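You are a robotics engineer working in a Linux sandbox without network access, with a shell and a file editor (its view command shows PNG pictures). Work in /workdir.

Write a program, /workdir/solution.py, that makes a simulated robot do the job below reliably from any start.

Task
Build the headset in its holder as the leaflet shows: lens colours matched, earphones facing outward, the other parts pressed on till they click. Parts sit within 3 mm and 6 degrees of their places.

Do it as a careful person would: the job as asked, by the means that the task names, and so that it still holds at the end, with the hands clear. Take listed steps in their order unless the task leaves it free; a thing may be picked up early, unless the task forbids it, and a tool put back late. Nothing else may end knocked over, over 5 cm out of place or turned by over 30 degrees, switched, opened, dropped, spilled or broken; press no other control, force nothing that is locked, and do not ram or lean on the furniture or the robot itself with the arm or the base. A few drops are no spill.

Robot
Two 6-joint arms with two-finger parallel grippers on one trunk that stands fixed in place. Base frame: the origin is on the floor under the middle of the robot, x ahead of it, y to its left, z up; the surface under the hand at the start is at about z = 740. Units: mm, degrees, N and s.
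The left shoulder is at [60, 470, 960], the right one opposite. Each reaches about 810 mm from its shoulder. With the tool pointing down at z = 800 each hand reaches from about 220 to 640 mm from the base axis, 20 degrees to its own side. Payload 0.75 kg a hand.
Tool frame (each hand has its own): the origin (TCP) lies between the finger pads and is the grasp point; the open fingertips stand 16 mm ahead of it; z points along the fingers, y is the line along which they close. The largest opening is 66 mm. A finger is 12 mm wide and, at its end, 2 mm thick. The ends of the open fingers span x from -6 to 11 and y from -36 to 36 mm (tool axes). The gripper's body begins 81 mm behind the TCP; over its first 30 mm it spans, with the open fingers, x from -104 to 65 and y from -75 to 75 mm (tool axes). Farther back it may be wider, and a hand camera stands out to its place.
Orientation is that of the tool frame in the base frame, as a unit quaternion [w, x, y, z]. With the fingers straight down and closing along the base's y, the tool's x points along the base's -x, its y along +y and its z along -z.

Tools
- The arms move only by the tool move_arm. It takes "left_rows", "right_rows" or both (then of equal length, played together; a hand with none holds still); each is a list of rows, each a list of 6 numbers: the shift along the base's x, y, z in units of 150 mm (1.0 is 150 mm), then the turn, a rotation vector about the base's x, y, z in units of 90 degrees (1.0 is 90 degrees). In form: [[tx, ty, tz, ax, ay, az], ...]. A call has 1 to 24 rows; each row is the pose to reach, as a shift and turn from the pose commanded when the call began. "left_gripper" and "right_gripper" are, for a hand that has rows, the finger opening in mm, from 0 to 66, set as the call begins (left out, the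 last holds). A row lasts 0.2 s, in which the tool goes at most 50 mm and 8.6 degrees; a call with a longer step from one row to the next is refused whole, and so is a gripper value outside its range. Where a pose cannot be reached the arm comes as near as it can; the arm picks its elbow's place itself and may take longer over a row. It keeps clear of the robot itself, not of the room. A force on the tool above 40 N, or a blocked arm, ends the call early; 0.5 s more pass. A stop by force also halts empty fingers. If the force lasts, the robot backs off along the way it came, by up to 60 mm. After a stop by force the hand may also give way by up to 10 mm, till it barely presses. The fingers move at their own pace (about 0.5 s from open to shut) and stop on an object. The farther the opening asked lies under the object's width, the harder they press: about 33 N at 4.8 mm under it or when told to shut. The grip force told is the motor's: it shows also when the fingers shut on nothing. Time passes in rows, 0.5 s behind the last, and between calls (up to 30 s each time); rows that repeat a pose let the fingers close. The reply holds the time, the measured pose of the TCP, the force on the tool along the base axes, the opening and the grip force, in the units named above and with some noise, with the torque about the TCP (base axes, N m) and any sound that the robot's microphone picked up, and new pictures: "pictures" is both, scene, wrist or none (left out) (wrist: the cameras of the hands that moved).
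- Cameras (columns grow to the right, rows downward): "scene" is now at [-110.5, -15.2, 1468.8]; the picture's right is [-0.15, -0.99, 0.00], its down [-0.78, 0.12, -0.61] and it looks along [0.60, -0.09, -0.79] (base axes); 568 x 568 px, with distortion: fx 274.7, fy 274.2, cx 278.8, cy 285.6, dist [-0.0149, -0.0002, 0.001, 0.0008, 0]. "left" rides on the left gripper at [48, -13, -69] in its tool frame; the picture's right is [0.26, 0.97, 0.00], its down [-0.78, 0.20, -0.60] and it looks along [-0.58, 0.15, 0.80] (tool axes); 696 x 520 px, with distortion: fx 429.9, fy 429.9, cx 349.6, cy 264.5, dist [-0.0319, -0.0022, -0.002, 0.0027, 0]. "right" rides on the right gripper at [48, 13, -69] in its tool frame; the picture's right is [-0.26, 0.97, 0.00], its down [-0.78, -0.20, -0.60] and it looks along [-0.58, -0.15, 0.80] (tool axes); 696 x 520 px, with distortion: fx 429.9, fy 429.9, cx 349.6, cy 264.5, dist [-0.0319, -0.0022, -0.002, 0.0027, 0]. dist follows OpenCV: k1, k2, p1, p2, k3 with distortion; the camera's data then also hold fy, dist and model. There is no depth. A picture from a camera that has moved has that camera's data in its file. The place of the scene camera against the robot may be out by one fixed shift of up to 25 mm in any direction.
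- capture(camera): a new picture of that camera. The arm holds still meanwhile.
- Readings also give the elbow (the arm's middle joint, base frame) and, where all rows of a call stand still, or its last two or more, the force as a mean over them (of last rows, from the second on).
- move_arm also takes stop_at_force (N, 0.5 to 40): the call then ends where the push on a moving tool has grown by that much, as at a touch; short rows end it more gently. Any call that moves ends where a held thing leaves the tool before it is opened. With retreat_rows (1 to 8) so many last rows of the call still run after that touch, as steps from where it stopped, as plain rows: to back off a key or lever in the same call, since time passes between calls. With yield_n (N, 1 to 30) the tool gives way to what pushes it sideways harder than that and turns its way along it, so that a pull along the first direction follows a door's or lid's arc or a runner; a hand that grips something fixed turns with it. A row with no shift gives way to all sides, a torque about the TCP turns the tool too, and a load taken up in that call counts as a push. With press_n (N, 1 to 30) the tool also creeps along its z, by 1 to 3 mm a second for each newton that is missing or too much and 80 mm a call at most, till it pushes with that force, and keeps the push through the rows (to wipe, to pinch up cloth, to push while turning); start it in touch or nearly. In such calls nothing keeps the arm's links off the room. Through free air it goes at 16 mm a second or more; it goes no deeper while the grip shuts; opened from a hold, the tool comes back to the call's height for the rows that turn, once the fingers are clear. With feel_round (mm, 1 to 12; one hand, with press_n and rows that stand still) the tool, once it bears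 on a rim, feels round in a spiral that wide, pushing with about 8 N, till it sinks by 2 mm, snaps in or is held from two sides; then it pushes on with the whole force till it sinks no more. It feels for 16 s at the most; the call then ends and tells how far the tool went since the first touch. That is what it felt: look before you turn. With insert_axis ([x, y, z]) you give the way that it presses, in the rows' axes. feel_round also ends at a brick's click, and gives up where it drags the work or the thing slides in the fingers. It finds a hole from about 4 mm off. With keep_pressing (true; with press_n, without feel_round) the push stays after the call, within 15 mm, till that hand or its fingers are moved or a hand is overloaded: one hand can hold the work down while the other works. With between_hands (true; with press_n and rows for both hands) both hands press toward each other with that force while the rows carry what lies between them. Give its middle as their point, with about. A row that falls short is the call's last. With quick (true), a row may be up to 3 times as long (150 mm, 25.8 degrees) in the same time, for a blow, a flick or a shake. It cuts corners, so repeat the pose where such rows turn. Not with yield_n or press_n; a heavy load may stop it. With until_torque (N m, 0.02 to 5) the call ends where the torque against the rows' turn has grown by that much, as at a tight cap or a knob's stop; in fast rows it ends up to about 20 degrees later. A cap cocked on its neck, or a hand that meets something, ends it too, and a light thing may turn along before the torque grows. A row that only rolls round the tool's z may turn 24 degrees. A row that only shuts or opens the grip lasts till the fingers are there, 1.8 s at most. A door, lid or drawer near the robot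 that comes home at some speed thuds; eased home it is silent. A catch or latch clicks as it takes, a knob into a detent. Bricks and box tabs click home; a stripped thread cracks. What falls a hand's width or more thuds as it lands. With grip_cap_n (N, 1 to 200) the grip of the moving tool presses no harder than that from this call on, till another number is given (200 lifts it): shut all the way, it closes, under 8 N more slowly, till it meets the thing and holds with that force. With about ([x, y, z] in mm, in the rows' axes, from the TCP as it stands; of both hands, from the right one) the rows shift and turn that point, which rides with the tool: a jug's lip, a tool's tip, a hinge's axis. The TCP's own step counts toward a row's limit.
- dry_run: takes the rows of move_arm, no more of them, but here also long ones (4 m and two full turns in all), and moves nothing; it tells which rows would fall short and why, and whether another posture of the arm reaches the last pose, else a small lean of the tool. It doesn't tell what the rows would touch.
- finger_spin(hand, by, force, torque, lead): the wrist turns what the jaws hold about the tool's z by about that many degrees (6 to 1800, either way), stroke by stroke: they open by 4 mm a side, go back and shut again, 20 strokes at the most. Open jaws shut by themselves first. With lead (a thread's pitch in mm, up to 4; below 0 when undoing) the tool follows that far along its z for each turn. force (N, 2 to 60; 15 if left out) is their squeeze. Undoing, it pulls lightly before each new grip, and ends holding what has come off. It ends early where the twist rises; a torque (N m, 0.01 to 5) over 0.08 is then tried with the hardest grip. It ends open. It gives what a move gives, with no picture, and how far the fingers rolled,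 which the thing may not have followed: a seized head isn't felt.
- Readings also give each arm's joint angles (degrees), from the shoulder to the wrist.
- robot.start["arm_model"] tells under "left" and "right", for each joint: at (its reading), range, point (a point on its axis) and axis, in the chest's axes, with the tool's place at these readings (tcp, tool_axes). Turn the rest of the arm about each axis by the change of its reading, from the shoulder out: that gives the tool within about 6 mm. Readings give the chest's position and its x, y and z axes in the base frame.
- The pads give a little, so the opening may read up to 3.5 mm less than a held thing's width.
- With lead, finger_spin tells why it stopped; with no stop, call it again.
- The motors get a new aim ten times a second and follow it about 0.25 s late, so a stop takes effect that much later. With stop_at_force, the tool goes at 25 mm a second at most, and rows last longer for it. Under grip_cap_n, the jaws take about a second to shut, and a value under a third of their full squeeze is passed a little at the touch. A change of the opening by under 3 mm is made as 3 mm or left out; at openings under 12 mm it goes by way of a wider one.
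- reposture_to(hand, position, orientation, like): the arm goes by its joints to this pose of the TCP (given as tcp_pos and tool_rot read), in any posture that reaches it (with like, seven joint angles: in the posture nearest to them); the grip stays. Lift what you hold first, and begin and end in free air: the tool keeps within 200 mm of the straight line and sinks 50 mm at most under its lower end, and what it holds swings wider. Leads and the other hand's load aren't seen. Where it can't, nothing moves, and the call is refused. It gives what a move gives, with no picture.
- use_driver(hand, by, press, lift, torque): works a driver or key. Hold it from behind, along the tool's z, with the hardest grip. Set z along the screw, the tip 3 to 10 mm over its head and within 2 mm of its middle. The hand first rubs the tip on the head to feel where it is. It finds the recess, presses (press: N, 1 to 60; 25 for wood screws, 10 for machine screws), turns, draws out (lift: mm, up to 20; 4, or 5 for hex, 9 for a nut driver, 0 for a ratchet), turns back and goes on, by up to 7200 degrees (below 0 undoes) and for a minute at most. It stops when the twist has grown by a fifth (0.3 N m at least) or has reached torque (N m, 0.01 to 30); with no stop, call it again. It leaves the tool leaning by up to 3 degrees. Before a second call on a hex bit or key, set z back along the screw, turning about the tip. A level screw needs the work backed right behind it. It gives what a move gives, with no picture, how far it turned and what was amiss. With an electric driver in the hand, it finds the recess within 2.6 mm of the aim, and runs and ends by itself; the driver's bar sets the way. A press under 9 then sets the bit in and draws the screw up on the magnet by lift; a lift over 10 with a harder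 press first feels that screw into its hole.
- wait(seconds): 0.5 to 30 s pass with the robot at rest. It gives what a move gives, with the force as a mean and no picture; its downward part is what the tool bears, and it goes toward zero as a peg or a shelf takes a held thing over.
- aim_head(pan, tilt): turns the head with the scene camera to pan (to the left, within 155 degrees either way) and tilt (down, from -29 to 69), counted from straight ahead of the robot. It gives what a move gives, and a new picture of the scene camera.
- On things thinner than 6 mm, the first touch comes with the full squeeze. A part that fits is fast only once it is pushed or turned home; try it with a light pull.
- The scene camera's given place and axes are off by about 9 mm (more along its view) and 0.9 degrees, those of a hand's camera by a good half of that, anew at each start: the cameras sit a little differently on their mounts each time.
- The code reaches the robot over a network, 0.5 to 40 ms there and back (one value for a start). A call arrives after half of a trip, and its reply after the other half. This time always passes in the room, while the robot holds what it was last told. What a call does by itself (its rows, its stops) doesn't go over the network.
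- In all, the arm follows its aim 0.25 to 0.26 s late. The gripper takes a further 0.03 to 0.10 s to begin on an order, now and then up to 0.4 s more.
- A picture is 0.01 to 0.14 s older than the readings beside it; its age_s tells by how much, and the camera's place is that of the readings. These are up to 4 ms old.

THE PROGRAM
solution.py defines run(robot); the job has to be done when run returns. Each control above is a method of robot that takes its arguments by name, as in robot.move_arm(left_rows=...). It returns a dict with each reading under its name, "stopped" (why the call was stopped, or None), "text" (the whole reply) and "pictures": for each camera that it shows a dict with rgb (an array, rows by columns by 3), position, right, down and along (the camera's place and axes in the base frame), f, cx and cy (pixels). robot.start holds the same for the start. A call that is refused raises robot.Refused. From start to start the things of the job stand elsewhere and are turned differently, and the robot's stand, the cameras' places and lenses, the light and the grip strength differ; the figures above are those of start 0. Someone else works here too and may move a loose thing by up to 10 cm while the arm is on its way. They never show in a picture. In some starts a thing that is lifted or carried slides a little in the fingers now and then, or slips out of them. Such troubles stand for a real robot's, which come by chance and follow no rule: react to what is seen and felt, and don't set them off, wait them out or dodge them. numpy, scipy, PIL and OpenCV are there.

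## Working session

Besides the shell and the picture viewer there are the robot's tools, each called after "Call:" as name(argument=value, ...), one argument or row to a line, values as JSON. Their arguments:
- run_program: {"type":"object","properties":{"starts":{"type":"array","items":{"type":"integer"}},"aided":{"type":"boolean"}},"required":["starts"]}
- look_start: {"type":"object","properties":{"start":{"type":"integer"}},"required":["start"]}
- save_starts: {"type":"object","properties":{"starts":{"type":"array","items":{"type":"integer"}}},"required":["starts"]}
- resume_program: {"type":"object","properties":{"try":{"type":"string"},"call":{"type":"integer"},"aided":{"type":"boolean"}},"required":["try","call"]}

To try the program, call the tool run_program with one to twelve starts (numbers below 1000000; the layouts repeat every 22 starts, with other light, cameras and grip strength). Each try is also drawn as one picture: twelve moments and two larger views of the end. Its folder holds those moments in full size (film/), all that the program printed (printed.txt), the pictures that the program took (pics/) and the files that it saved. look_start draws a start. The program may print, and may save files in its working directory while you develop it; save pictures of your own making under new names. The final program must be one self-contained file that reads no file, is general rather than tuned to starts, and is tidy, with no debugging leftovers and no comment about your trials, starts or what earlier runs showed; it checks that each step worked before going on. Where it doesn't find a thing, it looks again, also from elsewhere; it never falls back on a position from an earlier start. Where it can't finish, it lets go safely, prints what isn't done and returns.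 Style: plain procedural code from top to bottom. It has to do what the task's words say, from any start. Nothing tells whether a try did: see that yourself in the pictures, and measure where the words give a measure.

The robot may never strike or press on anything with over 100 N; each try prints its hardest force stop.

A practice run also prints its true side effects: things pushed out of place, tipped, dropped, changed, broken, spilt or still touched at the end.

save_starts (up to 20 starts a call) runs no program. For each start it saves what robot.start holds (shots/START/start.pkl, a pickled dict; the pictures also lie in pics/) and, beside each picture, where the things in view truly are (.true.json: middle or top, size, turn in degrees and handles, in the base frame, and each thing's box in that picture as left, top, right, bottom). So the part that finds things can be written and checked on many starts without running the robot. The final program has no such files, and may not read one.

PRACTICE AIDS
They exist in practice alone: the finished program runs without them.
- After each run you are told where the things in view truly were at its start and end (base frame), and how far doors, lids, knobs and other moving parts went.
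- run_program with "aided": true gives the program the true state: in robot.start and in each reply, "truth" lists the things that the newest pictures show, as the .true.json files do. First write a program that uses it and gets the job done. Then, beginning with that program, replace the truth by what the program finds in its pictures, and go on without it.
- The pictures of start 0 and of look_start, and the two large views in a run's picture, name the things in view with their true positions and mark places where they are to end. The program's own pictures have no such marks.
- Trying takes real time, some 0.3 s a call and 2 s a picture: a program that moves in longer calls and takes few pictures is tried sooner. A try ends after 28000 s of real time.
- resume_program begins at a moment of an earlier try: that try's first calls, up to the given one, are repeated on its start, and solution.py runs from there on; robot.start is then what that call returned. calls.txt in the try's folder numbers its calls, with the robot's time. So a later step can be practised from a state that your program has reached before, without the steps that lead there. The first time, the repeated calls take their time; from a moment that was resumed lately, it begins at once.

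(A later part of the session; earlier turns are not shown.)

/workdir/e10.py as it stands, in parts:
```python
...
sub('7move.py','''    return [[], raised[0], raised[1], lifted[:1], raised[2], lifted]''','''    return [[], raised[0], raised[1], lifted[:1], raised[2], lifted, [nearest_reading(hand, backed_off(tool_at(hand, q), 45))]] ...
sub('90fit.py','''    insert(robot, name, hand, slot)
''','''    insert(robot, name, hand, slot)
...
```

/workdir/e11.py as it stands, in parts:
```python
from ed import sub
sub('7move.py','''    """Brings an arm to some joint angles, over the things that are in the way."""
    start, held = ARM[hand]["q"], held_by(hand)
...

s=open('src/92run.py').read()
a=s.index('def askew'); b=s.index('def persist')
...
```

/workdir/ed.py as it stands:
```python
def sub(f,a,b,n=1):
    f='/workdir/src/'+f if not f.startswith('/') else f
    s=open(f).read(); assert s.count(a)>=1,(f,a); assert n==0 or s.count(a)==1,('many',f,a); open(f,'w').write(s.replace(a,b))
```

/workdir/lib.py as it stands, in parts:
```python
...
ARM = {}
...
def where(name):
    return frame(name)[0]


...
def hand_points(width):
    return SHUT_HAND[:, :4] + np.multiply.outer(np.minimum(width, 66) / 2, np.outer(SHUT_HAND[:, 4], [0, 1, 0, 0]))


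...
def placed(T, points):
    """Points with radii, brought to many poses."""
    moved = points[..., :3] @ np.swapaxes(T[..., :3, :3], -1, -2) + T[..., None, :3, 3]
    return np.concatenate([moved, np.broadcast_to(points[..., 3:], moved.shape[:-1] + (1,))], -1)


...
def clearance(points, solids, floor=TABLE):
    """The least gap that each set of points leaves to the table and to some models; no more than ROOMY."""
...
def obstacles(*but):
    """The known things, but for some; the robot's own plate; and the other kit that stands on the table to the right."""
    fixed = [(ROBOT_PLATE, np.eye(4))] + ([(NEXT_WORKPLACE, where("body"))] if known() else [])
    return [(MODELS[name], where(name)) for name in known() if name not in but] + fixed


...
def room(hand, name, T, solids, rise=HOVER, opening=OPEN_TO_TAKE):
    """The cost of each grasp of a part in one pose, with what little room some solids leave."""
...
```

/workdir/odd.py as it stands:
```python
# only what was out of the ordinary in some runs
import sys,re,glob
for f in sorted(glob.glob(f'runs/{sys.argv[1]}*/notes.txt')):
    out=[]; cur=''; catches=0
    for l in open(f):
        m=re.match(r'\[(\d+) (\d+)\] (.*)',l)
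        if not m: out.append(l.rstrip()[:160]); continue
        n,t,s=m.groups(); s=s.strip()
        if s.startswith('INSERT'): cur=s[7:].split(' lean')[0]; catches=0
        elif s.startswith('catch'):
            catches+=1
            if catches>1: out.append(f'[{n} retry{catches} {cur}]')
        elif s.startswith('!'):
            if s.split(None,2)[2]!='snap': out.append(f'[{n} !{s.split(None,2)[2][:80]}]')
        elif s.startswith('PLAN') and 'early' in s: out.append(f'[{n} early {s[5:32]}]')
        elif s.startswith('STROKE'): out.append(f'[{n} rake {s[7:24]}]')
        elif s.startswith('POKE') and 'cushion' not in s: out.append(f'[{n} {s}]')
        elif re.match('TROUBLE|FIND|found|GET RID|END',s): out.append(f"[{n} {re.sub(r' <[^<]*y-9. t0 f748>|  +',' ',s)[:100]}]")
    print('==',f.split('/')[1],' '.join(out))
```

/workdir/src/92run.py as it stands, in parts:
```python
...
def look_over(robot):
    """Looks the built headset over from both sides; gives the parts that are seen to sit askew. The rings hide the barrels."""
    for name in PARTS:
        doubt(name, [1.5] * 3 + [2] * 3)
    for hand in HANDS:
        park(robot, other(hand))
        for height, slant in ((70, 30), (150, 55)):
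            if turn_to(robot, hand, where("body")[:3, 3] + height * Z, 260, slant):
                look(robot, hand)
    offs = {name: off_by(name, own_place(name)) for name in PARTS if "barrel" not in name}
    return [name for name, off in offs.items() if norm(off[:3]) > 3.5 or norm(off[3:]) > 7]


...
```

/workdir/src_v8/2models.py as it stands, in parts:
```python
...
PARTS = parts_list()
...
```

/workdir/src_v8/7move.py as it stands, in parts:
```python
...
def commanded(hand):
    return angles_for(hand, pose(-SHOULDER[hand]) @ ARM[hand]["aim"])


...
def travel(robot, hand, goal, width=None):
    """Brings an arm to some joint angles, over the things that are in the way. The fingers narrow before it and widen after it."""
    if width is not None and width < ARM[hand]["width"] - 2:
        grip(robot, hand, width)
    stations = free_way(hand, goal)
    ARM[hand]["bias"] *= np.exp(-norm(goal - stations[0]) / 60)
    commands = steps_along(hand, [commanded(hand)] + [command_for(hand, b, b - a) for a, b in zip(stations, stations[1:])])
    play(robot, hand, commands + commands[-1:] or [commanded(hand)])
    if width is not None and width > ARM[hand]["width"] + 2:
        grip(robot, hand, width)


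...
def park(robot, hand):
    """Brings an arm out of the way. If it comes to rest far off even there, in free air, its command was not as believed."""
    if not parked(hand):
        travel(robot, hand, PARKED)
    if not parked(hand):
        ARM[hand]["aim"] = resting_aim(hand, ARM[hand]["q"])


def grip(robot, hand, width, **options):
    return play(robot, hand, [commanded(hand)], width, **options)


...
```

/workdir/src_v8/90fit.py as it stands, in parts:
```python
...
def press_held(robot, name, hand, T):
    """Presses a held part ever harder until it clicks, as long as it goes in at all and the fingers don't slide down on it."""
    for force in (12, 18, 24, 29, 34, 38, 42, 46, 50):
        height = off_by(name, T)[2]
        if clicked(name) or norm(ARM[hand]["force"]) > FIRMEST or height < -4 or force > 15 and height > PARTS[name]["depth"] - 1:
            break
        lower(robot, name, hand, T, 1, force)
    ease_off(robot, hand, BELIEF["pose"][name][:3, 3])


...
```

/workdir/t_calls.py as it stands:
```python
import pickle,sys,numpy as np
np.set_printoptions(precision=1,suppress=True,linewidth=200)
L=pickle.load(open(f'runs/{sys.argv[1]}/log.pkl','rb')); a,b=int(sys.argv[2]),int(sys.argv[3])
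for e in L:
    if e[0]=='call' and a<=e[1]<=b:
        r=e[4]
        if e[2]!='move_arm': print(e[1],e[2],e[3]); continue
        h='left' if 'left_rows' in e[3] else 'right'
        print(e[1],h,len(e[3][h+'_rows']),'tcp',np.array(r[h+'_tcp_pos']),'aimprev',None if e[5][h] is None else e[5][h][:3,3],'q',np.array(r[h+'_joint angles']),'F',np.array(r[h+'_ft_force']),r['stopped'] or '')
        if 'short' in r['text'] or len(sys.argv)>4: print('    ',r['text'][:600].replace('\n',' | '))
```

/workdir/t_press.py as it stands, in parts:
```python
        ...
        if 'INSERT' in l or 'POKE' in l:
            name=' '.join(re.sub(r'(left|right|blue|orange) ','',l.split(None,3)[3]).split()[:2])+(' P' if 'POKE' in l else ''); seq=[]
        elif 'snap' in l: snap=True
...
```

```bash
cd /workdir; python3 odd.py 031; grep -h OVER runs/031*/notes.txt | cut -c1-260; grep -h WAY runs/031*/notes.txt | awk '{print}' | wc -l;  grep WAY runs/031*/notes.txt | python3 -c "
import sys,re
for l in sys.stdin:
    m=re.search(r'start(\d+).*\[(\d+) \d+\] WAY (\w+) (\d) \[(.*)\] (\S+) (\d+) (\d+)',l)
    if float(m[6])<0: print(m.groups())
"
```

```text
== 031_start152 [47 FIND blue lens barrel unknown] [66 found [313. 283. 753.] tilt 0] [66 rake head band (np.flo] [108 FIND head band [ 630. -302. 760.]] [113 found [ 630. -302. 761.] tilt 82] [139 TROUBLE the nose guard isn't where it was] [143 FIND nose guard [381. -61. 752.]] [148 found [ 368. -131. 752.] tilt 0] [241 !stopped in row 5 (left hand): the force on the tool passed its limit at 40 N (th] [241 TROUBLE the left arm stopped: stopped in row 5 (left hand): the force on the tool passed its limit a] [246 FIND orange lens barrel [546. -50. 803.]] [252 found [546. -49. 802.] tilt 4] [252 POKE orange lens barrel] [359 TROUBLE the face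 cushion doesn't sit right in the fingers] [362 GET RID face cushion] [371 FIND face cushion [375. -70. 759.]] [376 found [374. -71. 759.] tilt 0] [604 POKE head band] [648 retry2 strap dial right] [676 END {'clicks': 10, 'pops': 0}]
== 031_start153 [39 FIND nose guard [334. 266. 747.]] [43 found [334. 265. 747.] tilt 90] [43 FIND head band [ 602. -248. 760.]] [48 found [ 603. -249. 760.] tilt 82] [48 FIND strap dial [ 514. -399. 747.]] [52 found [ 513. -401. 747.] tilt 0] [469 END {'clicks': 10, 'pops': 0}]
== 031_start154 [41 FIND right earphone [ 310. -343. 758.]] [45 found [ 311. -343. 758.] tilt 0] [45 early left earphone 3.84 right 18] [66 early strap dial 3.06 right 492 N] [517 END {'clicks': 10, 'pops': 0}]
== 031_start155 [41 FIND blue lens barrel [374. 397. 753.]] [45 found [374. 396. 753.] tilt 0] [45 FIND head band [ 610. -272. 760.]] [50 found [ 610. -271. 761.] tilt 82] [50 rake nose guard (np.fl] [89 FIND nose guard [654. 212. 746.]] [94 found [648. 212. 746.] tilt 89] [510 retry2 head band left] [571 END {'clicks': 10, 'pops': 0}]
== 031_start156 [47 FIND left earphone [ 445. -380. 758.]] [51 found [ 446. -381. 758.] tilt 0] [267 FIND face cushion [ 497. -123. 807.]] [272 found [ 497. -123. 808.] tilt 1] [485 END {'clicks': 10, 'pops': 0}]
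== 031_start157 [39 FIND head band [ 638. -358. 761.]] [43 found [ 638. -359. 761.] tilt 82] [43 rake blue lens ring (n] [80 FIND blue lens ring [ 658. -107. 745.]] [85 found [ 658. -107. 745.] tilt 0] [85 early left earphone 5.56 right 17] [574 END {'clicks': 10, 'pops': 0}]
== 031_start158 [47 FIND blue lens barrel [497. 332. 753.]] [51 found [497. 332. 753.] tilt 0] [51 FIND orange lens barrel unknown] [73 found [403. 186. 753.] tilt 0] [165 TROUBLE the orange lens barrel isn't where it was] [169 FIND orange lens barrel [403. 186. 753.]] [173 found [452. 173. 753.] tilt 0] [575 END {'clicks': 10, 'pops': 0}]
== 031_start159 [35 FIND nose guard [ 307. -122. 747.]] [39 found [ 307. -122. 747.] tilt 90] [455 END {'clicks': 10, 'pops': 0}]
== 031_start160 [39 early strap dial inf left 0 body ] [42 TROUBLE the nose guard isn't where it was] [46 FIND nose guard [432. 196. 746.]] [51 found [454. 106. 747.] tilt 89] [500 END {'clicks': 10, 'pops': 0}]
== 031_start161 [84 TROUBLE the nose guard isn't where it was] [88 FIND nose guard [561. 241. 752.]] [93 found [486. 265. 752.] tilt 0] [515 END {'clicks': 10, 'pops': 0}]
== 031_start162 [41 FIND left earphone [ 355. -225. 758.]] [45 found [ 355. -226. 758.] tilt 0] [509 retry2 strap dial left] [538 END {'clicks': 10, 'pops': 0}]
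== 031_start163 [41 FIND orange lens barrel [321. 69. 753.]] [45 found [321. 68. 753.] tilt 0] [45 FIND head band [ 471. -284. 761.]] [50 found [ 470. -284. 761.] tilt 82] [50 early right earphone 5.15 right 1] [386 TROUBLE the left earphone isn't where it was] [390 FIND left earphone [350. -1. 758.]] [397 found [395. 31. 758.] tilt 0] [530 END {'clicks': 10, 'pops': 0}]
[675 1099] OVER noseguard:0.8/2.2 bluelensb:0.9/0.3 orangelen:6.8/5.9 bluelensr:0.9/0.9 orangelen:0.8/0.3 facecushi:0.6/0.4 leftstrap:1.9/1.1 rightstra:3.4/1.8 leftearph:2.2/2.7 rightearp:1.0/1.5 headband:0.5/0.2 strapdial:0.3/0.9
[468 754] OVER noseguard:1.0/2.8 bluelensb:0.8/1.0 orangelen:4.2/5.3 bluelensr:1.1/0.6 orangelen:1.1/0.5 facecushi:1.0/0.3 leftstrap:1.1/3.0 rightstra:1.9/1.0 leftearph:1.2/2.3 rightearp:1.2/2.3 headband:0.6/0.2 strapdial:0.7/0.4
[516 807] OVER noseguard:0.4/1.1 bluelensb:0.5/0.8 orangelen:6.2/4.0 bluelensr:0.6/0.5 orangelen:0.6/0.4 facecushi:0.5/0.3 leftstrap:0.3/1.1 rightstra:6.3/4.1 leftearph:1.7/4.2 rightearp:0.9/1.2 headband:0.2/0.3 strapdial:0.6/0.7
[570 887] OVER noseguard:1.0/2.9 bluelensb:2.2/0.4 orangelen:4.9/4.5 bluelensr:0.9/0.4 orangelen:0.5/0.5 facecushi:1.5/0.5 leftstrap:1.1/0.8 rightstra:2.3/1.9 leftearph:1.1/1.4 rightearp:0.8/2.5 headband:0.3/0.4 strapdial:0.5/0.8
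[484 748] OVER noseguard:1.1/2.8 bluelensb:0.8/3.0 orangelen:4.2/3.7 bluelensr:1.3/0.3 orangelen:1.3/0.5 facecushi:1.3/0.3 leftstrap:1.2/1.5 rightstra:3.4/2.4 leftearph:1.8/2.7 rightearp:1.4/1.4 headband:0.8/0.1 strapdial:0.8/0.5
[573 922] OVER noseguard:0.8/1.8 bluelensb:1.0/0.5 orangelen:5.2/2.7 bluelensr:1.1/0.4 orangelen:1.1/0.5 facecushi:1.2/0.4 leftstrap:0.5/1.0 rightstra:1.6/0.9 leftearph:1.3/1.7 rightearp:0.2/1.7 headband:0.6/0.3 strapdial:0.8/0.2
[574 886] OVER noseguard:1.1/0.6 bluelensb:0.6/0.8 orangelen:5.5/2.0 bluelensr:0.9/0.3 orangelen:0.9/0.4 facecushi:0.6/0.4 leftstrap:3.1/2.5 rightstra:3.0/1.7 leftearph:1.6/1.2 rightearp:1.2/1.8 headband:0.3/0.5 strapdial:0.5/0.7
[454 698] OVER noseguard:1.2/4.6 bluelensb:0.5/1.2 orangelen:4.7/2.5 bluelensr:0.8/0.6 orangelen:0.7/0.3 facecushi:0.8/0.2 leftstrap:2.4/1.3 rightstra:1.3/1.3 leftearph:2.1/3.6 rightearp:0.7/0.9 headband:0.5/0.5 strapdial:0.6/0.3
[499 781] OVER noseguard:1.0/1.9 bluelensb:0.6/0.6 orangelen:4.0/3.0 bluelensr:0.4/1.1 orangelen:0.7/1.3 facecushi:0.5/0.4 leftstrap:1.5/0.9 rightstra:5.4/3.8 leftearph:1.3/4.1 rightearp:1.2/1.5 headband:0.8/0.5 strapdial:1.3/0.9
[514 779] OVER noseguard:1.1/0.9 bluelensb:0.4/0.4 orangelen:5.7/3.3 bluelensr:0.6/0.5 orangelen:0.6/1.0 facecushi:0.5/0.2 leftstrap:0.2/0.6 rightstra:1.7/0.8 leftearph:1.0/1.4 rightearp:0.4/1.7 headband:0.2/0.1 strapdial:0.6/0.9
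[537 820] OVER noseguard:1.2/3.2 bluelensb:1.0/0.9 orangelen:4.8/1.2 bluelensr:0.7/0.5 orangelen:0.5/0.7 facecushi:0.7/0.5 leftstrap:0.8/0.8 rightstra:4.3/2.1 leftearph:1.2/2.4 rightearp:1.5/1.6 headband:0.2/0.5 strapdial:0.8/0.6
[529 817] OVER noseguard:0.3/1.8 bluelensb:1.6/1.0 orangelen:3.7/2.5 bluelensr:1.0/0.4 orangelen:0.8/0.9 facecushi:0.7/0.8 leftstrap:0.7/0.8 rightstra:3.8/4.0 leftearph:1.2/2.1 rightearp:1.3/1.9 headband:0.7/0.4 strapdial:1.4/0.7
70
('154', '330', 'right', '2', '12.  -2.1', '-2.1', '11', '12')
```

```bash
cd /workdir; grep -v ' obs ' runs/031_start152/notes.txt | awk -F'[][ ]' '$2>=205 && $2<=275' | cut -c1-200; OMP_NUM_THREADS=1 python3 t_calls.py 031_start152 228 246 | cut -c1-260; grep -v ' obs ' runs/031_start154/notes.txt | awk -F'[][ ]' '$2>=312 && $2<=345' | cut -c1-200
```

```text
[205 357]  grip 0.68 40.3 [ 0.1  0.2  1.   0.2 -0.7 -0.3]  
[207 360]  let go [-2.   3.4 -3.9  1.  -0.3 -0.5]  
[208 360] MARK build orange lens barrel
[208 360] PLAN orange lens barrel 5.54 left 198 body [  3. -32.  48.] 
[208 360] TAKE orange lens barrel left 198 lean 44
[222 377]  grip 0.54 40.3 [639. 132. 786.]  
[222 377] INSERT orange lens barrel left lean 44 [ 42.  60.  49.  26.  31. -32.]
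[224 382]  grip 0.49 40.3 [-0.8 -1.9 27.8  0.4  0.1 -0.2]  
[224 382]  catch [-0.7  0.7]
[229 389]   bear l 6 [ 0. -2.  5.] [ 0.9 -1.7  5.9 -3.8 -4.  -0.1]  
[230 391]   bear l 6 [ 17. -17.  -4.] [-0.1  0.   6.9 -4.  -4.3 -0.1]  
[231 394]   bear l 8 [ 1. -3.  2.] [-0.4  1.1  6.1  0.1 -0.1 -0. ]  
[232 394]  grip 0.36 40.3 [-0.2  0.5  6.   0.1 -0.1  0. ]  
[233 397]   bear l 7 [-2.  1.  3.] [ 0.2  0.1  5.3  0.4 -0.4 -0.1]  
[234 399]   bear l 12 [ 9. -9.  4.] [-0.   0.2  5.2  0.  -0.4 -0.3]  
[235 401]   bear l 18 [ 10. -10.  10.] [ 0.1  0.3  4.8  0.2 -0.4 -0.2]  
[236 403]   bear l 24 [ 17. -17.  12.] [-0.1  0.4  4.1  0.4 -1.  -0.3]  
[237 404]   bear l 29 [ 14. -15.  18.] [ 0.1  0.5  3.4  0.4 -0.6 -0.4]  
[238 406]   bear l 34 [ 6. -8. 20.] [ 0.2  0.5  2.9  0.7 -1.  -0.4]  
[239 408]   bear l 38 [  9. -10.  24.] [ 0.1  0.7  2.6  0.9 -1.  -0.6]  
[240 410]   bear l 42 [  5. -10.  27.] [ 0.2  0.9  1.4  1.  -0.9 -0.8]  
[241 412]   ! move_arm  stopped in row 5 (left hand): the force on the tool passed its limit at 40 N (the readings are from after the stop); the commanded pose is now the measured one
[241 412] TROUBLE the left arm stopped: stopped in row 5 (left hand): the force on the tool passed its limit at 40 N (the readings are from after the stop); the commanded pose is now the measured one
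[245 416]  let go [-0.  -0.3  0.8  0.3 -0.8 -1.1]  
[246 416] FIND orange lens barrel [546. -50. 803.]  
[252 426]  found [546. -49. 802.]   tilt 4
[252 426] MARK build orange lens barrel
[252 426] POKE orange lens barrel
[258 436]   bear r 5 [-0. -0.  8.] [546. -49. 803.]  
[259 438]   bear r 10 [-6. -5. 14.] [546. -49. 803.]  
[260 439]   bear r 15 [-1. -2. 18.] [546. -49. 803.]  
[261 441]   ! move_arm snap 
[261 441]   bear r 20 [-0. -1. 19.] [546. -49. 803.]  
[262 443]   bear r 6 [-3. -3. 10.] [546. -49. 803.]  
[263 445] MARK build blue lens ring
[263 445] PLAN blue lens ring 3.81 left 1456 body [ 3. 32. 68.] 
[263 445] TAKE blue lens ring left 1456 lean 30
[274 458]  grip 0.73 43.6 [342. 207. 783.]  
[274 458] INSERT blue lens ring left lean 30 [  45.   53.   56.  -10.   43. -155.]
228 left 2 tcp [547.6 -37.2 817.6] aimprev [553.  -41.2 850.8] q [ 42.2  57.5   0.   56.6  38.   22.8 -44.1] F [ 3.6 -2.  -3.7] 
229 left 10 tcp [547.6 -37.8 817.5] aimprev [553.6 -41.6 854.4] q [ 42.3  57.4   0.   57.   38.6  22.1 -44.8] F [ 0.2 -1.7  4.9] 
230 left 8 tcp [546.4 -36.1 818.5] aimprev [548.7 -38.  824.8] q [ 42.3  56.7   0.   58.3  40.3  21.3 -46.9] F [ 17.1 -16.9  -3.8] 
231 left 8 tcp [547.7 -35.9 818.4] aimprev [545.6 -34.7 831.9] q [ 42.3  59.1   0.   50.5  26.5  30.8 -31.9] F [ 1.3 -2.7  2.1] 
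232 capture {'camera': 'left'}
233 left 7 tcp [548.  -36.5 817.6] aimprev [543.6 -35.  817.2] q [ 42.4  59.2   0.   50.3  25.8  30.8 -31.5] F [-2.2  0.7  2.9] 
234 left 7 tcp [547.9 -36.3 817.6] aimprev [549.9 -33.  822.1] q [ 42.3  59.1   0.   50.7  27.1  30.5 -32.8] F [ 8.7 -9.3  4.1] 
235 left 7 tcp [548.  -36.3 817.1] aimprev [546.9 -30.4 813.9] q [ 42.4  59.2   0.   50.5  26.4  30.6 -32.2] F [10.1 -9.9 10. ] 
236 left 7 tcp [547.7 -36.3 816.4] aimprev [542.4 -26.5 798.8] q [ 42.5  59.1   0.   51.   26.2  30.  -32.5] F [ 17.  -16.8  11.9] 
237 left 7 tcp [548.  -36.3 815.7] aimprev [537.7 -22.3 783.4] q [ 42.4  59.3   0.   50.5  26.4  30.6 -32.6] F [ 14.3 -14.8  18. ] 
238 left 7 tcp [547.9 -36.3 815.2] aimprev [533.5 -18.6 770.5] q [ 42.5  59.3   0.   50.7  25.8  30.2 -32.4] F [ 5.5 -8.3 20.1] 
239 left 7 tcp [547.8 -36.1 814.9] aimprev [529.1 -14.7 757.6] q [ 42.5  59.4   0.   50.5  25.6  30.5 -32.3] F [  8.8 -10.2  23.6] 
240 left 7 tcp [548.  -36.  813.8] aimprev [525.5 -11.5 747.6] q [ 42.4  59.6   0.   50.2  25.7  30.7 -32.6] F [ 5.1 -9.8 27. ] 
241 left 7 tcp [548.1 -36.5 812.9] aimprev [521.8  -8.1 737.8] q [ 42.3  59.8   0.   50.2  27.1  30.5 -33.9] F [ 2.8 -2.9 -0.6] stopped in row 5 (left hand): the force on the tool passed its limit at 40 N (the readings are from after the stop); the commanded p
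242 right 1 tcp [ 355.6 -496.5 1089.8] aimprev [ 356.4 -496.6 1095.1] q [ -5.1 -14.6   0.  100.1   0.   90.   -0.2] F [-0.5 -0.1  0.5] 
243 left 1 tcp [548.1 -36.5 812.9] aimprev [552.7 -40.6 834.1] q [ 42.3  59.8   0.   50.2  27.2  30.5 -34. ] F [ 1.  -1.6 -0.4] 
244 left 1 tcp [547.8 -37.  813.2] aimprev [552.7 -40.6 834.1] q [ 42.3  59.8   0.   50.3  27.6  30.5 -34.3] F [ 5.3 -5.  -0.9] 
245 left 5 tcp [528.1  -3.5 852.2] aimprev [552.7 -40.6 834.1] q [ 41.   47.3   0.   67.2  33.3  27.2 -41. ] F [ 8.1 -6.9 -2.6] 
246 capture {'camera': 'left'}
[318 497]   bear l 5 [-3.  5.  9.] [-0.1  0.3  2.2  0.  -1.4 -0.7]  
[323 505]   bear r 5 [1. 0. 9.] [-0.1  0.3  2.1  0.  -1.4 -0.7]  
[324 507]   bear l 10 [ 1.  1. 12.] [-0.1  0.3  2.1  0.  -1.4 -0.7]  
[325 509]   ! move_arm snap 
[325 509]   bear r 10 [-2. -0. 14.] [-0.1  0.3  2.1  0.  -1.4 -0.7]  
[326 511]   bear l 6 [ 2. -3.  8.] [-0.1  0.3  2.1  0.  -1.4 -0.7]  
[327 513]   bear r 6 [ 1. -1. 12.] [-0.1  0.3  2.1  0.  -1.4 -0.7]  
[329 516] MARK build left strap arm
[329 516] PLAN left strap arm 1.16 right 86 body [ 0. 87. 48.] 
[329 516] TAKE left strap arm right 86 lean 15
[330 521] WAY right 2 [12.  -2.1] -2.1 11 12
[340 530]  grip 0.7 4.7 [ 361. -295.  848.]  
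[340 530] INSERT left strap arm right lean 14 [  53.   45.   58.  -10.   68. -124.]
[340 530] WAY right 4 [12.   9.4] 9.4 35 36
[342 534]  grip 0.63 4.7 [-1.2 -1.5 42.8  0.   0.1  0. ]  
[342 534]  catch [-1. -1.]
```

```bash
cd /workdir; cat > t_click.py <<'E'
import re,glob,collections
S=collections.defaultdict(list)
for f in sorted(glob.glob('runs/02[459]*/notes.txt')+glob.glob('runs/03[1-9]*/notes.txt')):
    cur=None; snap=False; mx=0; mode=None; last=None
    for l in open(f):
        m=re.match(r'\[(\d+) (\d+)\] +(.*)',l)
        if not m: continue
        s=m[3]
        if s.startswith(('INSERT','POKE','MARK','END')):
            if cur and mx>11 and not done: S[cur.split()[-1],mode].append(f'x{mx}')
            cur=None
            if s.startswith('INSERT'): cur=re.sub(r' (left|right) lean.*','',s[7:]); mode='held'
            if s.startswith('POKE'): cur=s[5:]; mode='poke'
            mx=0; done=False; snap=False
        elif s.startswith('!') and 'snap' in s: snap=True
        elif s.startswith('bear') and cur:
            F=int(s.split()[2]); mx=max(mx,F)
            if snap and not done: S[cur.split()[-1],mode].append(mx); done=True
for k,v in sorted(S.items()): print(k,sorted(collections.Counter(map(str,v)).items(),key=lambda e:(e[0][0]=='x',int(e[0].strip('x')))))
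E
python3 t_click.py; grep -v ' obs ' runs/031_start152/notes.txt | awk -F'[][ ]' '$2>=345 && $2<=400' | cut -c1-200; grep -v ' obs ' runs/031_start152/notes.txt | awk -F'[][ ]' '$2>=575' | cut -c1-150
```

```text
('arm', 'held') [('18', 21), ('24', 35), ('29', 25), ('34', 10), ('x24', 1)]
('band', 'held') [('12', 6), ('18', 16), ('24', 19), ('29', 3)]
('band', 'poke') [('15', 1), ('20', 1)]
('barrel', 'held') [('18', 17), ('24', 37), ('29', 33), ('34', 5), ('x38', 1), ('x42', 1)]
('barrel', 'poke') [('15', 1), ('20', 1)]
('cushion', 'poke') [('5', 3), ('10', 35), ('15', 8), ('x38', 2), ('x46', 4)]
('dial', 'held') [('18', 6), ('24', 21), ('29', 16), ('34', 2), ('x42', 1)]
('dial', 'poke') [('20', 1)]
('guard', 'held') [('12', 4), ('18', 18), ('24', 10), ('29', 12), ('34', 3)]
('ring', 'held') [('18', 8), ('24', 19), ('29', 40), ('34', 25), ('38', 2)]
[347 571]  let go [350.  29. 756.]  
[348 571] PLAN face cushion 3.39 right 848 body [ 0.  0. 48.] 
[348 571] TAKE face cushion right 848 lean 29
[359 588]  grip 0.24 9.4 [349.  25. 793.]  
[359 588] TROUBLE the face cushion doesn't sit right in the fingers
[362 592] GET RID face cushion
[362 592] WAY right 4 [12. 12.] 12.0 0 57
[365 600]  grip 0.38 7.9 [378. -61. 788.]  
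[370 607]  let go [378. -71. 757.]  
[371 607] FIND face cushion [375. -70. 759.]  
[376 615]  found [374. -71. 759.]   tilt 0
[376 615] MARK build face cushion
[376 615] PLAN face cushion 4.86 right 782 body [ 0.  0. 48.] 
[376 615] TAKE face cushion right 782 lean 14
[390 636]  grip 0.78 7.9 [377. -63. 796.]  
[390 636] INSERT face cushion right lean 15 [ 39.  57.  43.  10.  73. 121.]
[393 645]  grip 0.51 9.7 [ 0.7 -1.5 28.9 -0.7  0.5 -0.4]  
[393 645]  catch [-1. -1.]
[398 652]   bear r 6 [-2. -1.  5.] [ 2.4  1.2  4.2  0.8 -1.8  0.1]  
[399 654]   bear r 6 [15. 13.  0.] [-1.  -1.7  4.4  1.1 -2.  -0. ]  
[400 656]   bear r 8 [-1.  0.  2.] [-0.7 -2.1  2.  -0.1 -0.3 -0.1]  
[586 950]  grip 0.56 12.4 [ 631. -300.  790.]  
[586 950] INSERT head band right lean 60 [ 51.  36.  85. -82.  46. -77.]
[589 956]  grip 0.5 12.4 [-1.2  2.5 31.5 -1.3 -0.7 -1.2]  
[589 956]  catch [1. 1.]
[594 963]   bear r 5 [-2. -4.  5.] [-5.1 -1.7 12.1 -0.8 -6.3  0.4]  
[595 965]   bear r 5 [-6. -6.  4.] [-0.5  0.4 11.2 -0.6 -5.8  0. ]  
[596 967]   bear r 7 [1. 2. 1.] [-0.1 -0.6 11.  -0.5  0.3  0.4]  
[597 967]  grip 0.51 12.4 [ 0.  -0.6 11.2 -0.2  0.1  0.1]  
[598 970]   bear r 7 [-1. -4.  9.] [ 0.3 -0.8 10.9 -0.4 -0.2 -0. ]  
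[599 972]   bear r 4 [ 0. -1.  2.] [ 1.  -0.8  0.3  0.3  0.3 -0.3]  
[600 974]   bear r 6 [-2. -2.  6.] [ 1.2 -1.  -1.1 -0.3 -0.3 -0.1]  
[601 974]  grip 0.48 12.4 [ 2.4 -0.5 -1.   0.   0.3 -1.2]  
[603 978]  let go [ -0.3  -2.2 -13.   -0.6   1.4  -1.1]  
[604 978] POKE head band
[612 994]   bear l 5 [ 2. -1.  8.] [-1.   0.3  1.1 -0.1  0.3  0.2]  
[613 996]   bear l 10 [ 2. -2. 13.] [-1.   0.3  1.1 -0.1  0.3  0.2]  
[614 998]   ! move_arm snap 
[614 998]   bear l 15 [-1.  1. 12.] [-1.   0.3  1.1 -0.1  0.3  0.2]  
[615 1000]   bear l 6 [ 3. -2. 10.] [-1.   0.3  1.1 -0.1  0.3  0.2]  
[616 1002] MARK build strap dial
[616 1002] PLAN strap dial 4.68 right 2214 body [  0.   0. 238.] 
[616 1002] TAKE strap dial right 2214 lean 44
[627 1018]  grip 0.74 32.9 [ 447. -327.  786.]  
[627 1018] INSERT strap dial right lean 44 [43. 38. 56.  1. 44. -8.]
[629 1023]  grip 0.75 32.9 [-0.8 -0.5 33.1  0.1 -0.1 -0. ]  
[629 1023]  catch [0.7 0.7]
[633 1028]   bear r 5 [3. 1. 6.] [-1.6 -1.8  7.7  7.5 -8.2 -0.1]  
[634 1030]   bear r 5 [-8. -7.  4.] [-0.6 -0.9  8.   7.1 -7.7  0. ]  
[635 1032]   bear r 7 [-7. -7.  4.] [-0.3 -0.4  8.5 -0.1  0.2 -0.2]  
[636 1032]  grip 0.49 32.9 [-1.2 -0.3  8.2 -0.1  0.4 -0. ]  
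[637 1035]   bear r 7 [-7. -7.  5.] [-1.6 -0.5  8.1 -0.1 -0.  -0.1]  
[638 1037]   bear r 12 [-6. -7.  9.] [-1.5 -0.6  8.1 -0.1 -0.1 -0. ]  
[639 1039]   bear r 6 [-3. -2.  5.] [-2.2 -0.9  8.1 -0.2  0.2 -0. ]  
[640 1039]  grip 0.48 32.9 [-2.  -0.8  8.2 -0.1  0.1  0.1]  
[642 1040]  grip 0.66 32.9 [-0.4 -0.8 19.9 -0.  -0.  -0.1]  
[648 1054]  BESIDE [ 0.6 -1.1 21.4 -0.2 -0.1 -0.1]  
[648 1054]  catch [0.1 1. ]
[652 1058]   bear r 5 [6. 4. 6.] [-1.2 -2.2  7.7 10.9 -1.3  0.2]  
[653 1061]   bear r 5 [-2. -2.  1.] [-0.8  0.2  3.6 10.2 -0.8  0. ]  
[654 1063]   bear r 7 [-5. -7.  0.] [-2.  -0.3  2.  -0.5  0.7 -0.1]  
[655 1063]  grip 0.44 32.9 [-1.6  0.3  1.9  0.3  0.2  0. ]  
[656 1065]   bear r 7 [-3. -4.  6.] [-0.8 -0.   1.5 -0.1 -0.2  0. ]  
[657 1067]   bear r 12 [-4. -5.  7.] [-1.  -0.2  1.5 -0.1 -0.   0.2]  
[658 1069]   bear r 18 [-0.  0. 15.] [-1.5 -0.8  1.4  0.1 -0.  -0. ]  
[659 1071]   ! move_arm snap 
[659 1071]   bear r 24 [-1. -1. 18.] [-1.  -0.2  0.6 -0.3  0.4  0. ]  
[660 1073]   bear r 6 [-1. -1.  3.] [-1.1 -0.   0.5 -0.3  0.5 -0. ]  
[661 1073]  grip 0.58 32.9 [-1.   0.6  0.5  0.6 -0.4 -0. ]  
[663 1076]  let go [-1.7 -1.2 -2.5  0.  -0.3  0.1]  
[675 1099] OVER noseguard:0.8/2.2 bluelensb:0.9/0.3 orangelen:6.8/5.9 bluelensr:0.9/0.9 orangelen:0.8/0.3 facecushi:0.6/0.4 leftstrap:1.9/1.1 rightstr
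[676 1102] END {'clicks': 10, 'pops': 0}
```

```bash
cd /workdir; cat > e12.py <<'E'
from ed import sub
sub('7move.py','''    """Brings an arm to some joint angles, over the things that are in the way. The fingers narrow before it and widen after it."""
    if width is not None and width < ARM[hand]["width"] - 2:
        grip(robot, hand, width)
''','''    """Brings an arm to some joint angles, over the things that are in the way. The fingers are set first, where they have room."""
    if width is not None and abs(width - ARM[hand]["width"]) > 2:
        gaps = clearance(placed(where(hand), hand_points(np.linspace(ARM[hand]["width"], width, 6))), obstacles())
        if gaps.min() < min(gaps[0] - 1, 4):
            park(robot, hand)
        grip(robot, hand, width)
''')
sub('7move.py','''[commanded(hand)])
    if width is not None and width > ARM[hand]["width"] + 2:
        grip(robot, hand, width)
''','''[commanded(hand)])
''')
sub('90fit.py','(12, 18, 24, 29, 34, 38, 42, 46, 50)','(12, 18, 24, 29, 34, 38)')
sub('92run.py','''gives the parts that are seen to sit askew. The rings hide the barrels."""''','''gives the parts that are seen to sit askew.
    Barrels and strap arms are largely hidden by then, and are judged by the parts that they carry."""''')
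sub('92run.py','''for name in PARTS if "barrel" not in name}''','''for name in PARTS if not name.endswith(("barrel", "arm"))}''')
E
python3 e12.py; python3 build.py dbg.py; python3 -c "import solution"; cat dv.py; cat src/2models.py
```

```text
import build
from lib import *
import lib,pickle,json,time
from dev import draw,tile
np.set_printoptions(precision=2,suppress=True,linewidth=190)
def shot(s):
    d=pickle.load(open(f'shots/{s}/start.pkl','rb')); T={}
    for c in ['scene','left','right']:
        for t in json.load(open(f'shots/{s}/pics/000_{c}.true.json'))['things']: T[(t['name'],tuple(t['centre']))]=t
    return d,list(T.values())
def overlay(view,cam,names=None,sc=1,crop=None):
    members,scene,up=scene_of(cam)
    e=outline(view,scene,up,[i for i,n in enumerate(members) if n and (names is None or n in names)],5)
    tr=None
    if len(e['pixels']):
        s,a=edge_matches(view,e,3); tr=pull(s,a,np.zeros(len(s)),1)[1]
    im=draw(view,e,sc,tr,crop)
    return im[::-1,::-1].copy() if cam=='scene camera' else im
def featim(view,rot=True):
    f=view['features']; im=f@np.array([[0,160,0],[255,255,255],[255,0,0],[0,128,255]],np.float32)+(1-view['free'])[...,None]*[60,0,60]
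    im=np.clip(im,0,255).astype(np.uint8)
    return im[::-1,::-1].copy() if rot else im
import glob,cv2
def load_run(run):
    """log entries, and for each capture call number its view"""
    L=pickle.load(open(f'runs/{run}/log.pkl','rb'))
    files={c:sorted(glob.glob(f'runs/{run}/pics/*_{c}.png'),key=lambda f:int(f.split('/')[-1].split('_')[0])) for c in('left','right','scene')}
    pics={}
    for e in L:
        if e[0]=='call':
            for c,p in (e[4].get('pictures') or {}).items():
                if files[c]: pics[e[1],c]=(files[c].pop(0),p)
    def view(n,c):
        c=c.split()[0]
        while (n,c) not in pics: n-=1
        f,p=pics[n,c]; return prepare({**p,'rgb':cv2.imread(f)[...,::-1]})
    return L,view
def restore(st):
    B,A=copy.deepcopy(st); B['cov']=B['cov'].astype(float); BELIEF.clear(); BELIEF.update(B); ARM.clear(); ARM.update(A)
def truths(L,n=10**9):
    T={}
    for e in L:
        if e[0]=='call' and e[1]<=n:
            for t in e[4].get('truth') or []: T[t['name'],tuple(np.round(np.array(t['centre'])/8))]=t
    return list(T.values())
def centre(name):
    p=MODELS[name]['points']; return apply(where(name),(p.min(0)+p.max(0))/2)
def world(s):
    """belief set from the truth of a saved start"""
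    d,TR=shot(s); begin_belief(d)
    for h in HANDS: ARM[h]['q']=PARKED.copy()
    b=[t for t in TR if t['name']=='headset body'][0]
    believe('body',None,pose([*b['centre'][:2],740]),[0]*6); believe('holder','body',np.eye(4),[0]*6)
    for n,x in (('left strap arm',-80),('right strap arm',-20)): believe(n,'holder',pose([x,-178,4]),[0]*6)
    l=[t for t in TR if t['name']=='leaflet']
    believe('leaflet',None,pose([*l[0]['centre'][:2],740])@turn('z',l[0]['yaw']+90)@pose([-86,0,0]) if l else pose([b['centre'][0]+200,b['centre'][1],740]),[0]*6)
    for t in TR:
        n=t['name']
        if n=='earphone': n='right earphone' if 'left earphone' in known() else 'left earphone'
        if n in PARTS:
            T=turn('z',t['yaw'])@rests(n)[0]; believe(n,None,pose(np.r_[(t['centre']-middle(n,T))[:2],740])@T,[0]*6)
    BARE['planes']=ConvexHull([where(n)[:2,3] for n in known() if n!='leaflet']).equations
    return [n for n in PARTS if n not in known()]
def lean_of(T): return int(np.degrees(np.arccos(np.clip(-T[2,2],-1,1))))
# ---------------------------------------------------------------- the things (mm, origin under the middle)

TABLE = 740.0
WHITE, GREY, DARK, BLACK = (205, 203, 197), (112, 110, 110), (50, 48, 47), (36, 34, 33)
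BLUE, ORANGE, TEAL, FINGER_BLACK = (45, 75, 135), (205, 95, 22), (55, 85, 110), (11, 11, 11)
X, Y, Z = np.eye(3)
SLOTS = {"left strap arm": -80, "right strap arm": -20}


def body_model():
    solids = [(WHITE, rounded(51, 98.1, 12, (0, 8), (0, 43.6), (0.45, 44.65), (1.5, 45.1))),
              (DARK, rounded(45.1, 73, 6.3, (0, 44), (0, 47.6))),
              (WHITE, slab(48.6, 77.2, 45.1, 52.3), slab(46.5, 74.5, 45.1, 52.3)),
              ((80, 80, 82), slab(9.1, 13.15, 47.6, 53.3, x=-34), slab(7.5, 11.5, 47.6, 53.3, x=-34))]
    for side, colour in ((1, BLUE), (-1, ORANGE)):
        solids.append((colour, *(drum((r, 47.6), (r, 54.35), y=32 * side) + 3 * X for r in (23.9, 21.5))))
        solids.append((WHITE, slab(15.25, 6.3, 45.1, 65.1, y=87.1 * side), slab(12.5, 3.5, 45.1, 65.1, y=87.1 * side)))
    return shape(*solids)


def holder_model():
    slots = [(TEAL, slab(7.9, 16.7, 3.3, 20.9, x, -178), slab(3.5, 12.5, 3.3, 20.9, x, -178)) for x in SLOTS.values()]
    return shape((TEAL, slab(62, 109, 0, 22.2), slab(51.8, 99.1, 0, 22.2)), (TEAL, slab(62.85, 109.9, 0, 7.1)),
                 (TEAL, slab(50, 22, 0, 3.3, -50, -178)), *slots)


def barrel_model(colour):
    return shape((BLACK, drum((20.9, 0), (20.9, 20))), (colour, drum((21, 7.8), (21, 17.2))),
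                 (DARK, drum((18.15, 20), (18.15, 25.3))), ((32, 37, 50), drum((14.6, 24.3), (14.6, 25.4))))


def ring_model(colour):
    return shape((colour, drum((23.07, 0), (23.07, 10.1)), drum((19.3, 0), (19.3, 10.1))))


def cushion_model(squash=np.eye(4)):
    walls = [(73.8, 5.9, 0, 40), (5.9, 45.9, -67.9, 0), (5.9, 45.9, 67.9, 0), (25.8, 5.9, -48, -40), (25.8, 5.9, 48, -40)]
    pads = [rounded(a, b, 5, (1, 24.8), (0, 27.8), (0, 32.6), (1.3, 35.5), (4.2, 36.8)) + [x, y, 0] for a, b, x, y in walls]
    return shape(*[(BLACK, apply(squash, slab(a, b, 0, 24.8, x, y))) for a, b, x, y in walls], *[((62, 61, 62), apply(squash, pad)) for pad in pads])


def band_model():
    def arc(wide, high, half, angles):
        return np.array([(wide * np.cos(t), y, 19.8 + high * np.sin(t)) for t in np.radians(angles) for y in (-half, half)])

    whole, pad = np.linspace(0, 180, 25), np.linspace(30.5, 149.5, 9)
    return shape(*[(WHITE, slab(6.3, 15.1, 0, 20.7, x), slab(3.5, 12.5, 0, 16, x)) for x in (-87.1, 87.1)],
                 (WHITE, arc(92, 46.1, 14.75, whole), arc(84.3, 39, 14.75, whole)),
                 *[((58, 56, 56), np.vstack([arc(84.3, 39, 19.2, pad[k:k + 2]), arc(76.2, 29.7, 19.2, pad[k:k + 2])])) for k in range(8)],
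                 (WHITE, rounded(39, 22.5, 4, (3.9, 58), (2, 58.5), (0.5, 60), (0, 62), (0, 73.8), (0.5, 75.8), (2, 77.3), (3.9, 77.8))), (GREY, drum((4.9, 77.8), (4.9, 85.8), sides=12)))


def finger_solids():
    wedge = np.array([(x, y, 15.4) for x in (-0.46, 9.53) for y in (-0.34, 0.93)] + [(x, y, -38.8) for x in (-19.6, 20.6) for y in (4.8, 24)])
    knuckle = [(18.8 + 9.4 * np.cos(t), -49.4 + 9.4 * np.sin(t)) for t in np.radians(np.arange(-30, 130, 15))]
    return wedge, np.array([(x, 1.13 - 0.0954 * z + y, z) for x, z in knuckle + [(-15.8, -28), (-24, -50), (-18, -70), (8.3, -70)] for y in (0, 18.65)])


BODY, HOLDER = body_model(), holder_model()
TABLE_TOP = shape((WOOD, box(-252, 450, -600, 362, -20, -3)))
LEAFLET_LEAN = turn("y", 30)
LEAFLET = shape(((215, 212, 196), apply(LEAFLET_LEAN, box(0, 4, -210, 210, 2, 306))))
NOSE = shape((GREY, slab(10.85, 6.6, 0, 11.2)), (GREY, np.vstack([slab(10.85, 6.6, 11.2, 11.3), slab(5.55, 6.15, 23.4, 23.5)])))
STRAP = shape(((170, 168, 165), rounded(2.95, 11.9, 1.4, (0, 0), (0, 126.5), (0.4, 127.5), (1.3, 127.9))), (GREY, slab(5.8, 14.85, 46, 48.85)))
EARPHONE = shape((BLACK, slab(6.15, 15.05, 0, 35.5), slab(3.6, 12.6, 0, 35.5)),
                 (BLACK, rounded(18, 16.9, 9.35, (0, 6.15), (0, 15.5), (2, 17.5))[:, ::-1] + 17.9 * Z))
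DIAL = shape((GREY, drum((16.95, 0), (16.95, 11.75), (16.75, 12.5), (16.2, 13.05), (15.45, 13.25))))
FINGER = finger_solids()
PALM = shape((FINGER_BLACK, box(-22, 28, -75, 75, -111, -72)), (FINGER_BLACK, box(28, 65, -32, 32, -111, -58)),
             (FINGER_BLACK, box(-104, -22, -23, 23, -135, -92)), (FINGER_BLACK, box(-30, 30, -30, 30, -225, -111)))
FOREARM_MODEL = shape((FINGER_BLACK, box(-30, 30, -35, 35, -300, 25)))
PAD = np.array([4.5, 0, 12.4])


def grasps(*pinches):
    """Tool poses in a part's frame, with widths and costs, from (point, closing axis, width, cost) pinches."""
    poses, rest = [], []
    for point, axis, width, cost in pinches:
        ahead = np.cross(axis, X if abs(axis[2]) > 0.9 else Z)
        for y in (axis, -axis):
            for angle in np.arange(0, 360, 7.5):
                poses.append(pose(point, np.c_[np.cross(y, ahead), y, ahead]) @ turn("y", angle) @ pose(-PAD))
                rest.append((width, cost))
    return np.array(poses), *np.array(rest).T


def round_grasps(width, *heights):
    return grasps(*[(z * Z, turn("z", a)[:3, 0], width, cost) for z, cost in heights for a in range(0, 180, 15)])


def standing(model, T):
    """A pose turned as T, in which a model's lowest point is at height zero."""
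    return pose(-(model["points"] @ T[2, :3]).min() * Z, T[:3, :3])


def part(model, goal, turns, held_by, depth, mouth, rests, press):
    """goal: its pose on the body; turns: in how many turns it fits there; depth: how far it goes in;
    mouth: the half sizes of its joint along the body's x and y, below zero where it goes over a peg;
    rests: the ways it can lie on the table, the usual one first, each with the risk of setting it down so; press: where to push it home."""
    flat = [(turn("z", 360 * k / turns) @ held_by[0]).reshape(-1, 16) for k in range(turns)]
    return {"model": model, "goal": goal, "round": turns > 2, "twins": cKDTree(flat[0]).query(flat)[1],
            "grasps": held_by[0], "widths": held_by[1], "costs": held_by[2], "depth": depth,
            "mouth": np.array(mouth, float), "press": np.array(press, float),
            "rests": [(standing(model, rest), risk) for rest, risk in rests]}


def parts_list():
    """The parts in the leaflet's order."""
    upright, on_side, upside_down, quarter, never = np.eye(4), turn("x", 90), turn("x", 180), turn("z", 90), np.inf
    parts = {"nose guard": part(
        NOSE, pose([-34, 0, 48]) @ quarter, 2,
        grasps((13 * Z, Y, 14, 0), *[((0, y, z), X, 22, 0.5) for y in (-1.5, 1.5) for z in (8, 12)],
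               *[((0, y, 12), Z, 24, 1.5) for y in (-1.5, 1.5)]),
        6, (7, 11), [(on_side, 2), (upright, 2), (turn("y", 90), never), (turn("y", 113), never)], [(0, 0, 24)])}
    colours = (("blue", BLUE, 32), ("orange", ORANGE, -32))
    for name, colour, y in colours:
        parts[f"{name} lens barrel"] = part(barrel_model(colour), pose([3, y, 48]), 24, round_grasps(42, (15, 0)),
                                            7, (21, 21), [(upright, 2), (on_side, 8), (upside_down, never)], [(0, 0, 26)])
    for name, colour, y in colours:
        parts[f"{name} lens ring"] = part(ring_model(colour), pose([3, y, 68]), 24, round_grasps(46, (5.5, 0), (7.5, 0.2)),
                                          6, (-18.5, -18.5), [(upright, 2)], [(21, 0, 11)])
    parts["face cushion"] = part(
        cushion_model(), pose([0, 0, 48]) @ turn("z", -90), 1,
        grasps(*[((x, 40, 24), Y, 12, abs(x) / 60) for x in (-30, 0, 30)], *[((x, y, 24), X, 12, 1) for x in (-68, 68) for y in (-12, 12)],
               *[((x, -40, 24), Y, 12, 1.5) for x in (-40, 40)]),
        5, (46, 74), [(upright, 2), (upside_down, never)], [(-68, 0, 38), (68, 0, 38)])
    sides = (("left", 1), ("right", -1))
    for name, side in sides:
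        parts[f"{name} strap arm"] = part(
            STRAP, pose([0, 87 * side, 48]) @ quarter, 2,
            grasps(*[(z * Z, axis, width, z / 150 + cost) for z in (70, 90) for axis, width, cost in ((X, 6, 0), (Y, 24, 0.3))]),
            18, (12, 3), [(turn("y", 92.2), 3), (turn("y", 86.3), never)], [(0, 0, 128)])
    for name, side in sides:
        parts[f"{name} earphone"] = part(
            EARPHONE, pose([0, 87 * side, 97.5]) @ turn("z", 90 * side), 1,
            grasps(((6, 0, 20), X, 24, 0), ((10, 0, 20), Y, 34, 0.3)),
            78.5, (-12, -3), [(upright, 2), (turn("y", 90), 4), (turn("y", -90), 4), (on_side, 4), (turn("x", -90), 4)], [])
    parts["head band"] = part(
        band_model(), pose([0, 0, 160]) @ quarter, 2,
        grasps(*[((0, y, 63.5), Z, 28.5, 0) for y in (-12, 12)], (66 * Z, Y, 45, 0),
               *[((x, y, 12), X, 12.6, 4) for x in (-87, 87) for y in (-3, 3)]),
        16, (-12, -90), [(turn("x", 83), 2), (upright, 2)], [(16, 0, 78)])
    parts["strap dial"] = part(DIAL, pose([0, 0, 238]), 24, round_grasps(34, (6.5, 0), (8.5, 0.2)), 8, (-5, -5), [(upright, 2)], [(0, 0, 14)])
    return parts


PARTS = parts_list()
CLICKING = [name for name, p in PARTS.items() if len(p["press"])]
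SMALL = [name for name, p in PARTS.items() if np.ptp(p["model"]["points"], axis=0).max() < 40]
MODELS = {"body": BODY, "holder": HOLDER, "leaflet": LEAFLET, **{name: p["model"] for name, p in PARTS.items()}}
```

```bash
cd /workdir; grep -c "" runs/*/notes.txt | wc -l; grep -h "TROUBLE" runs/02[459]*/notes.txt runs/031*/notes.txt | sed 's/^\[[0-9 ]*\] //' | cut -c1-70 | sed -E 's/(left|right|blue|orange) //g' | sort | uniq -c | sort -rn; grep -n "slipped\|thud\|sit right" runs/*/notes.txt | cut -c1-170
```

```text
122
      5 TROUBLE the nose guard isn't where it was
      5 TROUBLE the arm stopped: stopped in row 4 (hand): the forc
      4 TROUBLE the face cushion doesn't click
      3 TROUBLE the earphone isn't where it was
      3 TROUBLE the arm stopped: stopped in row 3 (hand): the forc
      2 TROUBLE the strap arm isn't where it was
      2 TROUBLE the face cushion isn't where it was
      2 TROUBLE the face cushion doesn't go in
      2 TROUBLE the arm stopped: stopped in row 6 (hand): the force 
      2 TROUBLE the arm stopped: stopped in row 5 (hand): the force 
      1 TROUBLE the strap dial isn't to be seen
      1 TROUBLE the strap arm doesn't sit in the fingers
      1 TROUBLE the nose guard isn't to be seen
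      1 TROUBLE the nose guard doesn't sit in the fingers
      1 TROUBLE the lens barrel isn't where it was
      1 TROUBLE the fingers missed the nose guard
      1 TROUBLE the fingers missed the lens ring
      1 TROUBLE the face cushion doesn't sit in the fingers
      1 TROUBLE the arm stopped: stopped in row 8 (hand): the forc
      1 TROUBLE the arm stopped: stopped in row 4 (hand): the held
      1 TROUBLE the arm stopped: stopped in row 23 (hand): the for
      1 TROUBLE the arm stopped: stopped in row 10 (hand): the force
      1 TROUBLE the arm stopped: stopped in row 10 (hand): the for
      1 TROUBLE the arm stopped: out of reach
      1 TROUBLE the arm has no free way
      1 TROUBLE no hand can get at the head band
runs/014_start21/notes.txt:169:[240 ] TROUBLE the face cushion doesn't sit right in the fingers
runs/014_start5/notes.txt:156:[214 ] TROUBLE the face cushion doesn't sit right in the fingers
runs/020_start64/notes.txt:430:[537 912]   ! move_arm thud, thud, thud stopped in row 19 (right hand): the held thing left the tool; the commanded pose is now the measure
runs/022_start78/notes.txt:212:[272 431] TROUBLE the face cushion doesn't sit right in the fingers
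runs/024_start114/notes.txt:234:[281 463] TROUBLE the left strap arm doesn't sit right in the fingers
runs/025_start126/notes.txt:78:[91 167] TROUBLE the nose guard doesn't sit right in the fingers
runs/031_start152/notes.txt:272:[359 588] TROUBLE the face cushion doesn't sit right in the fingers
```

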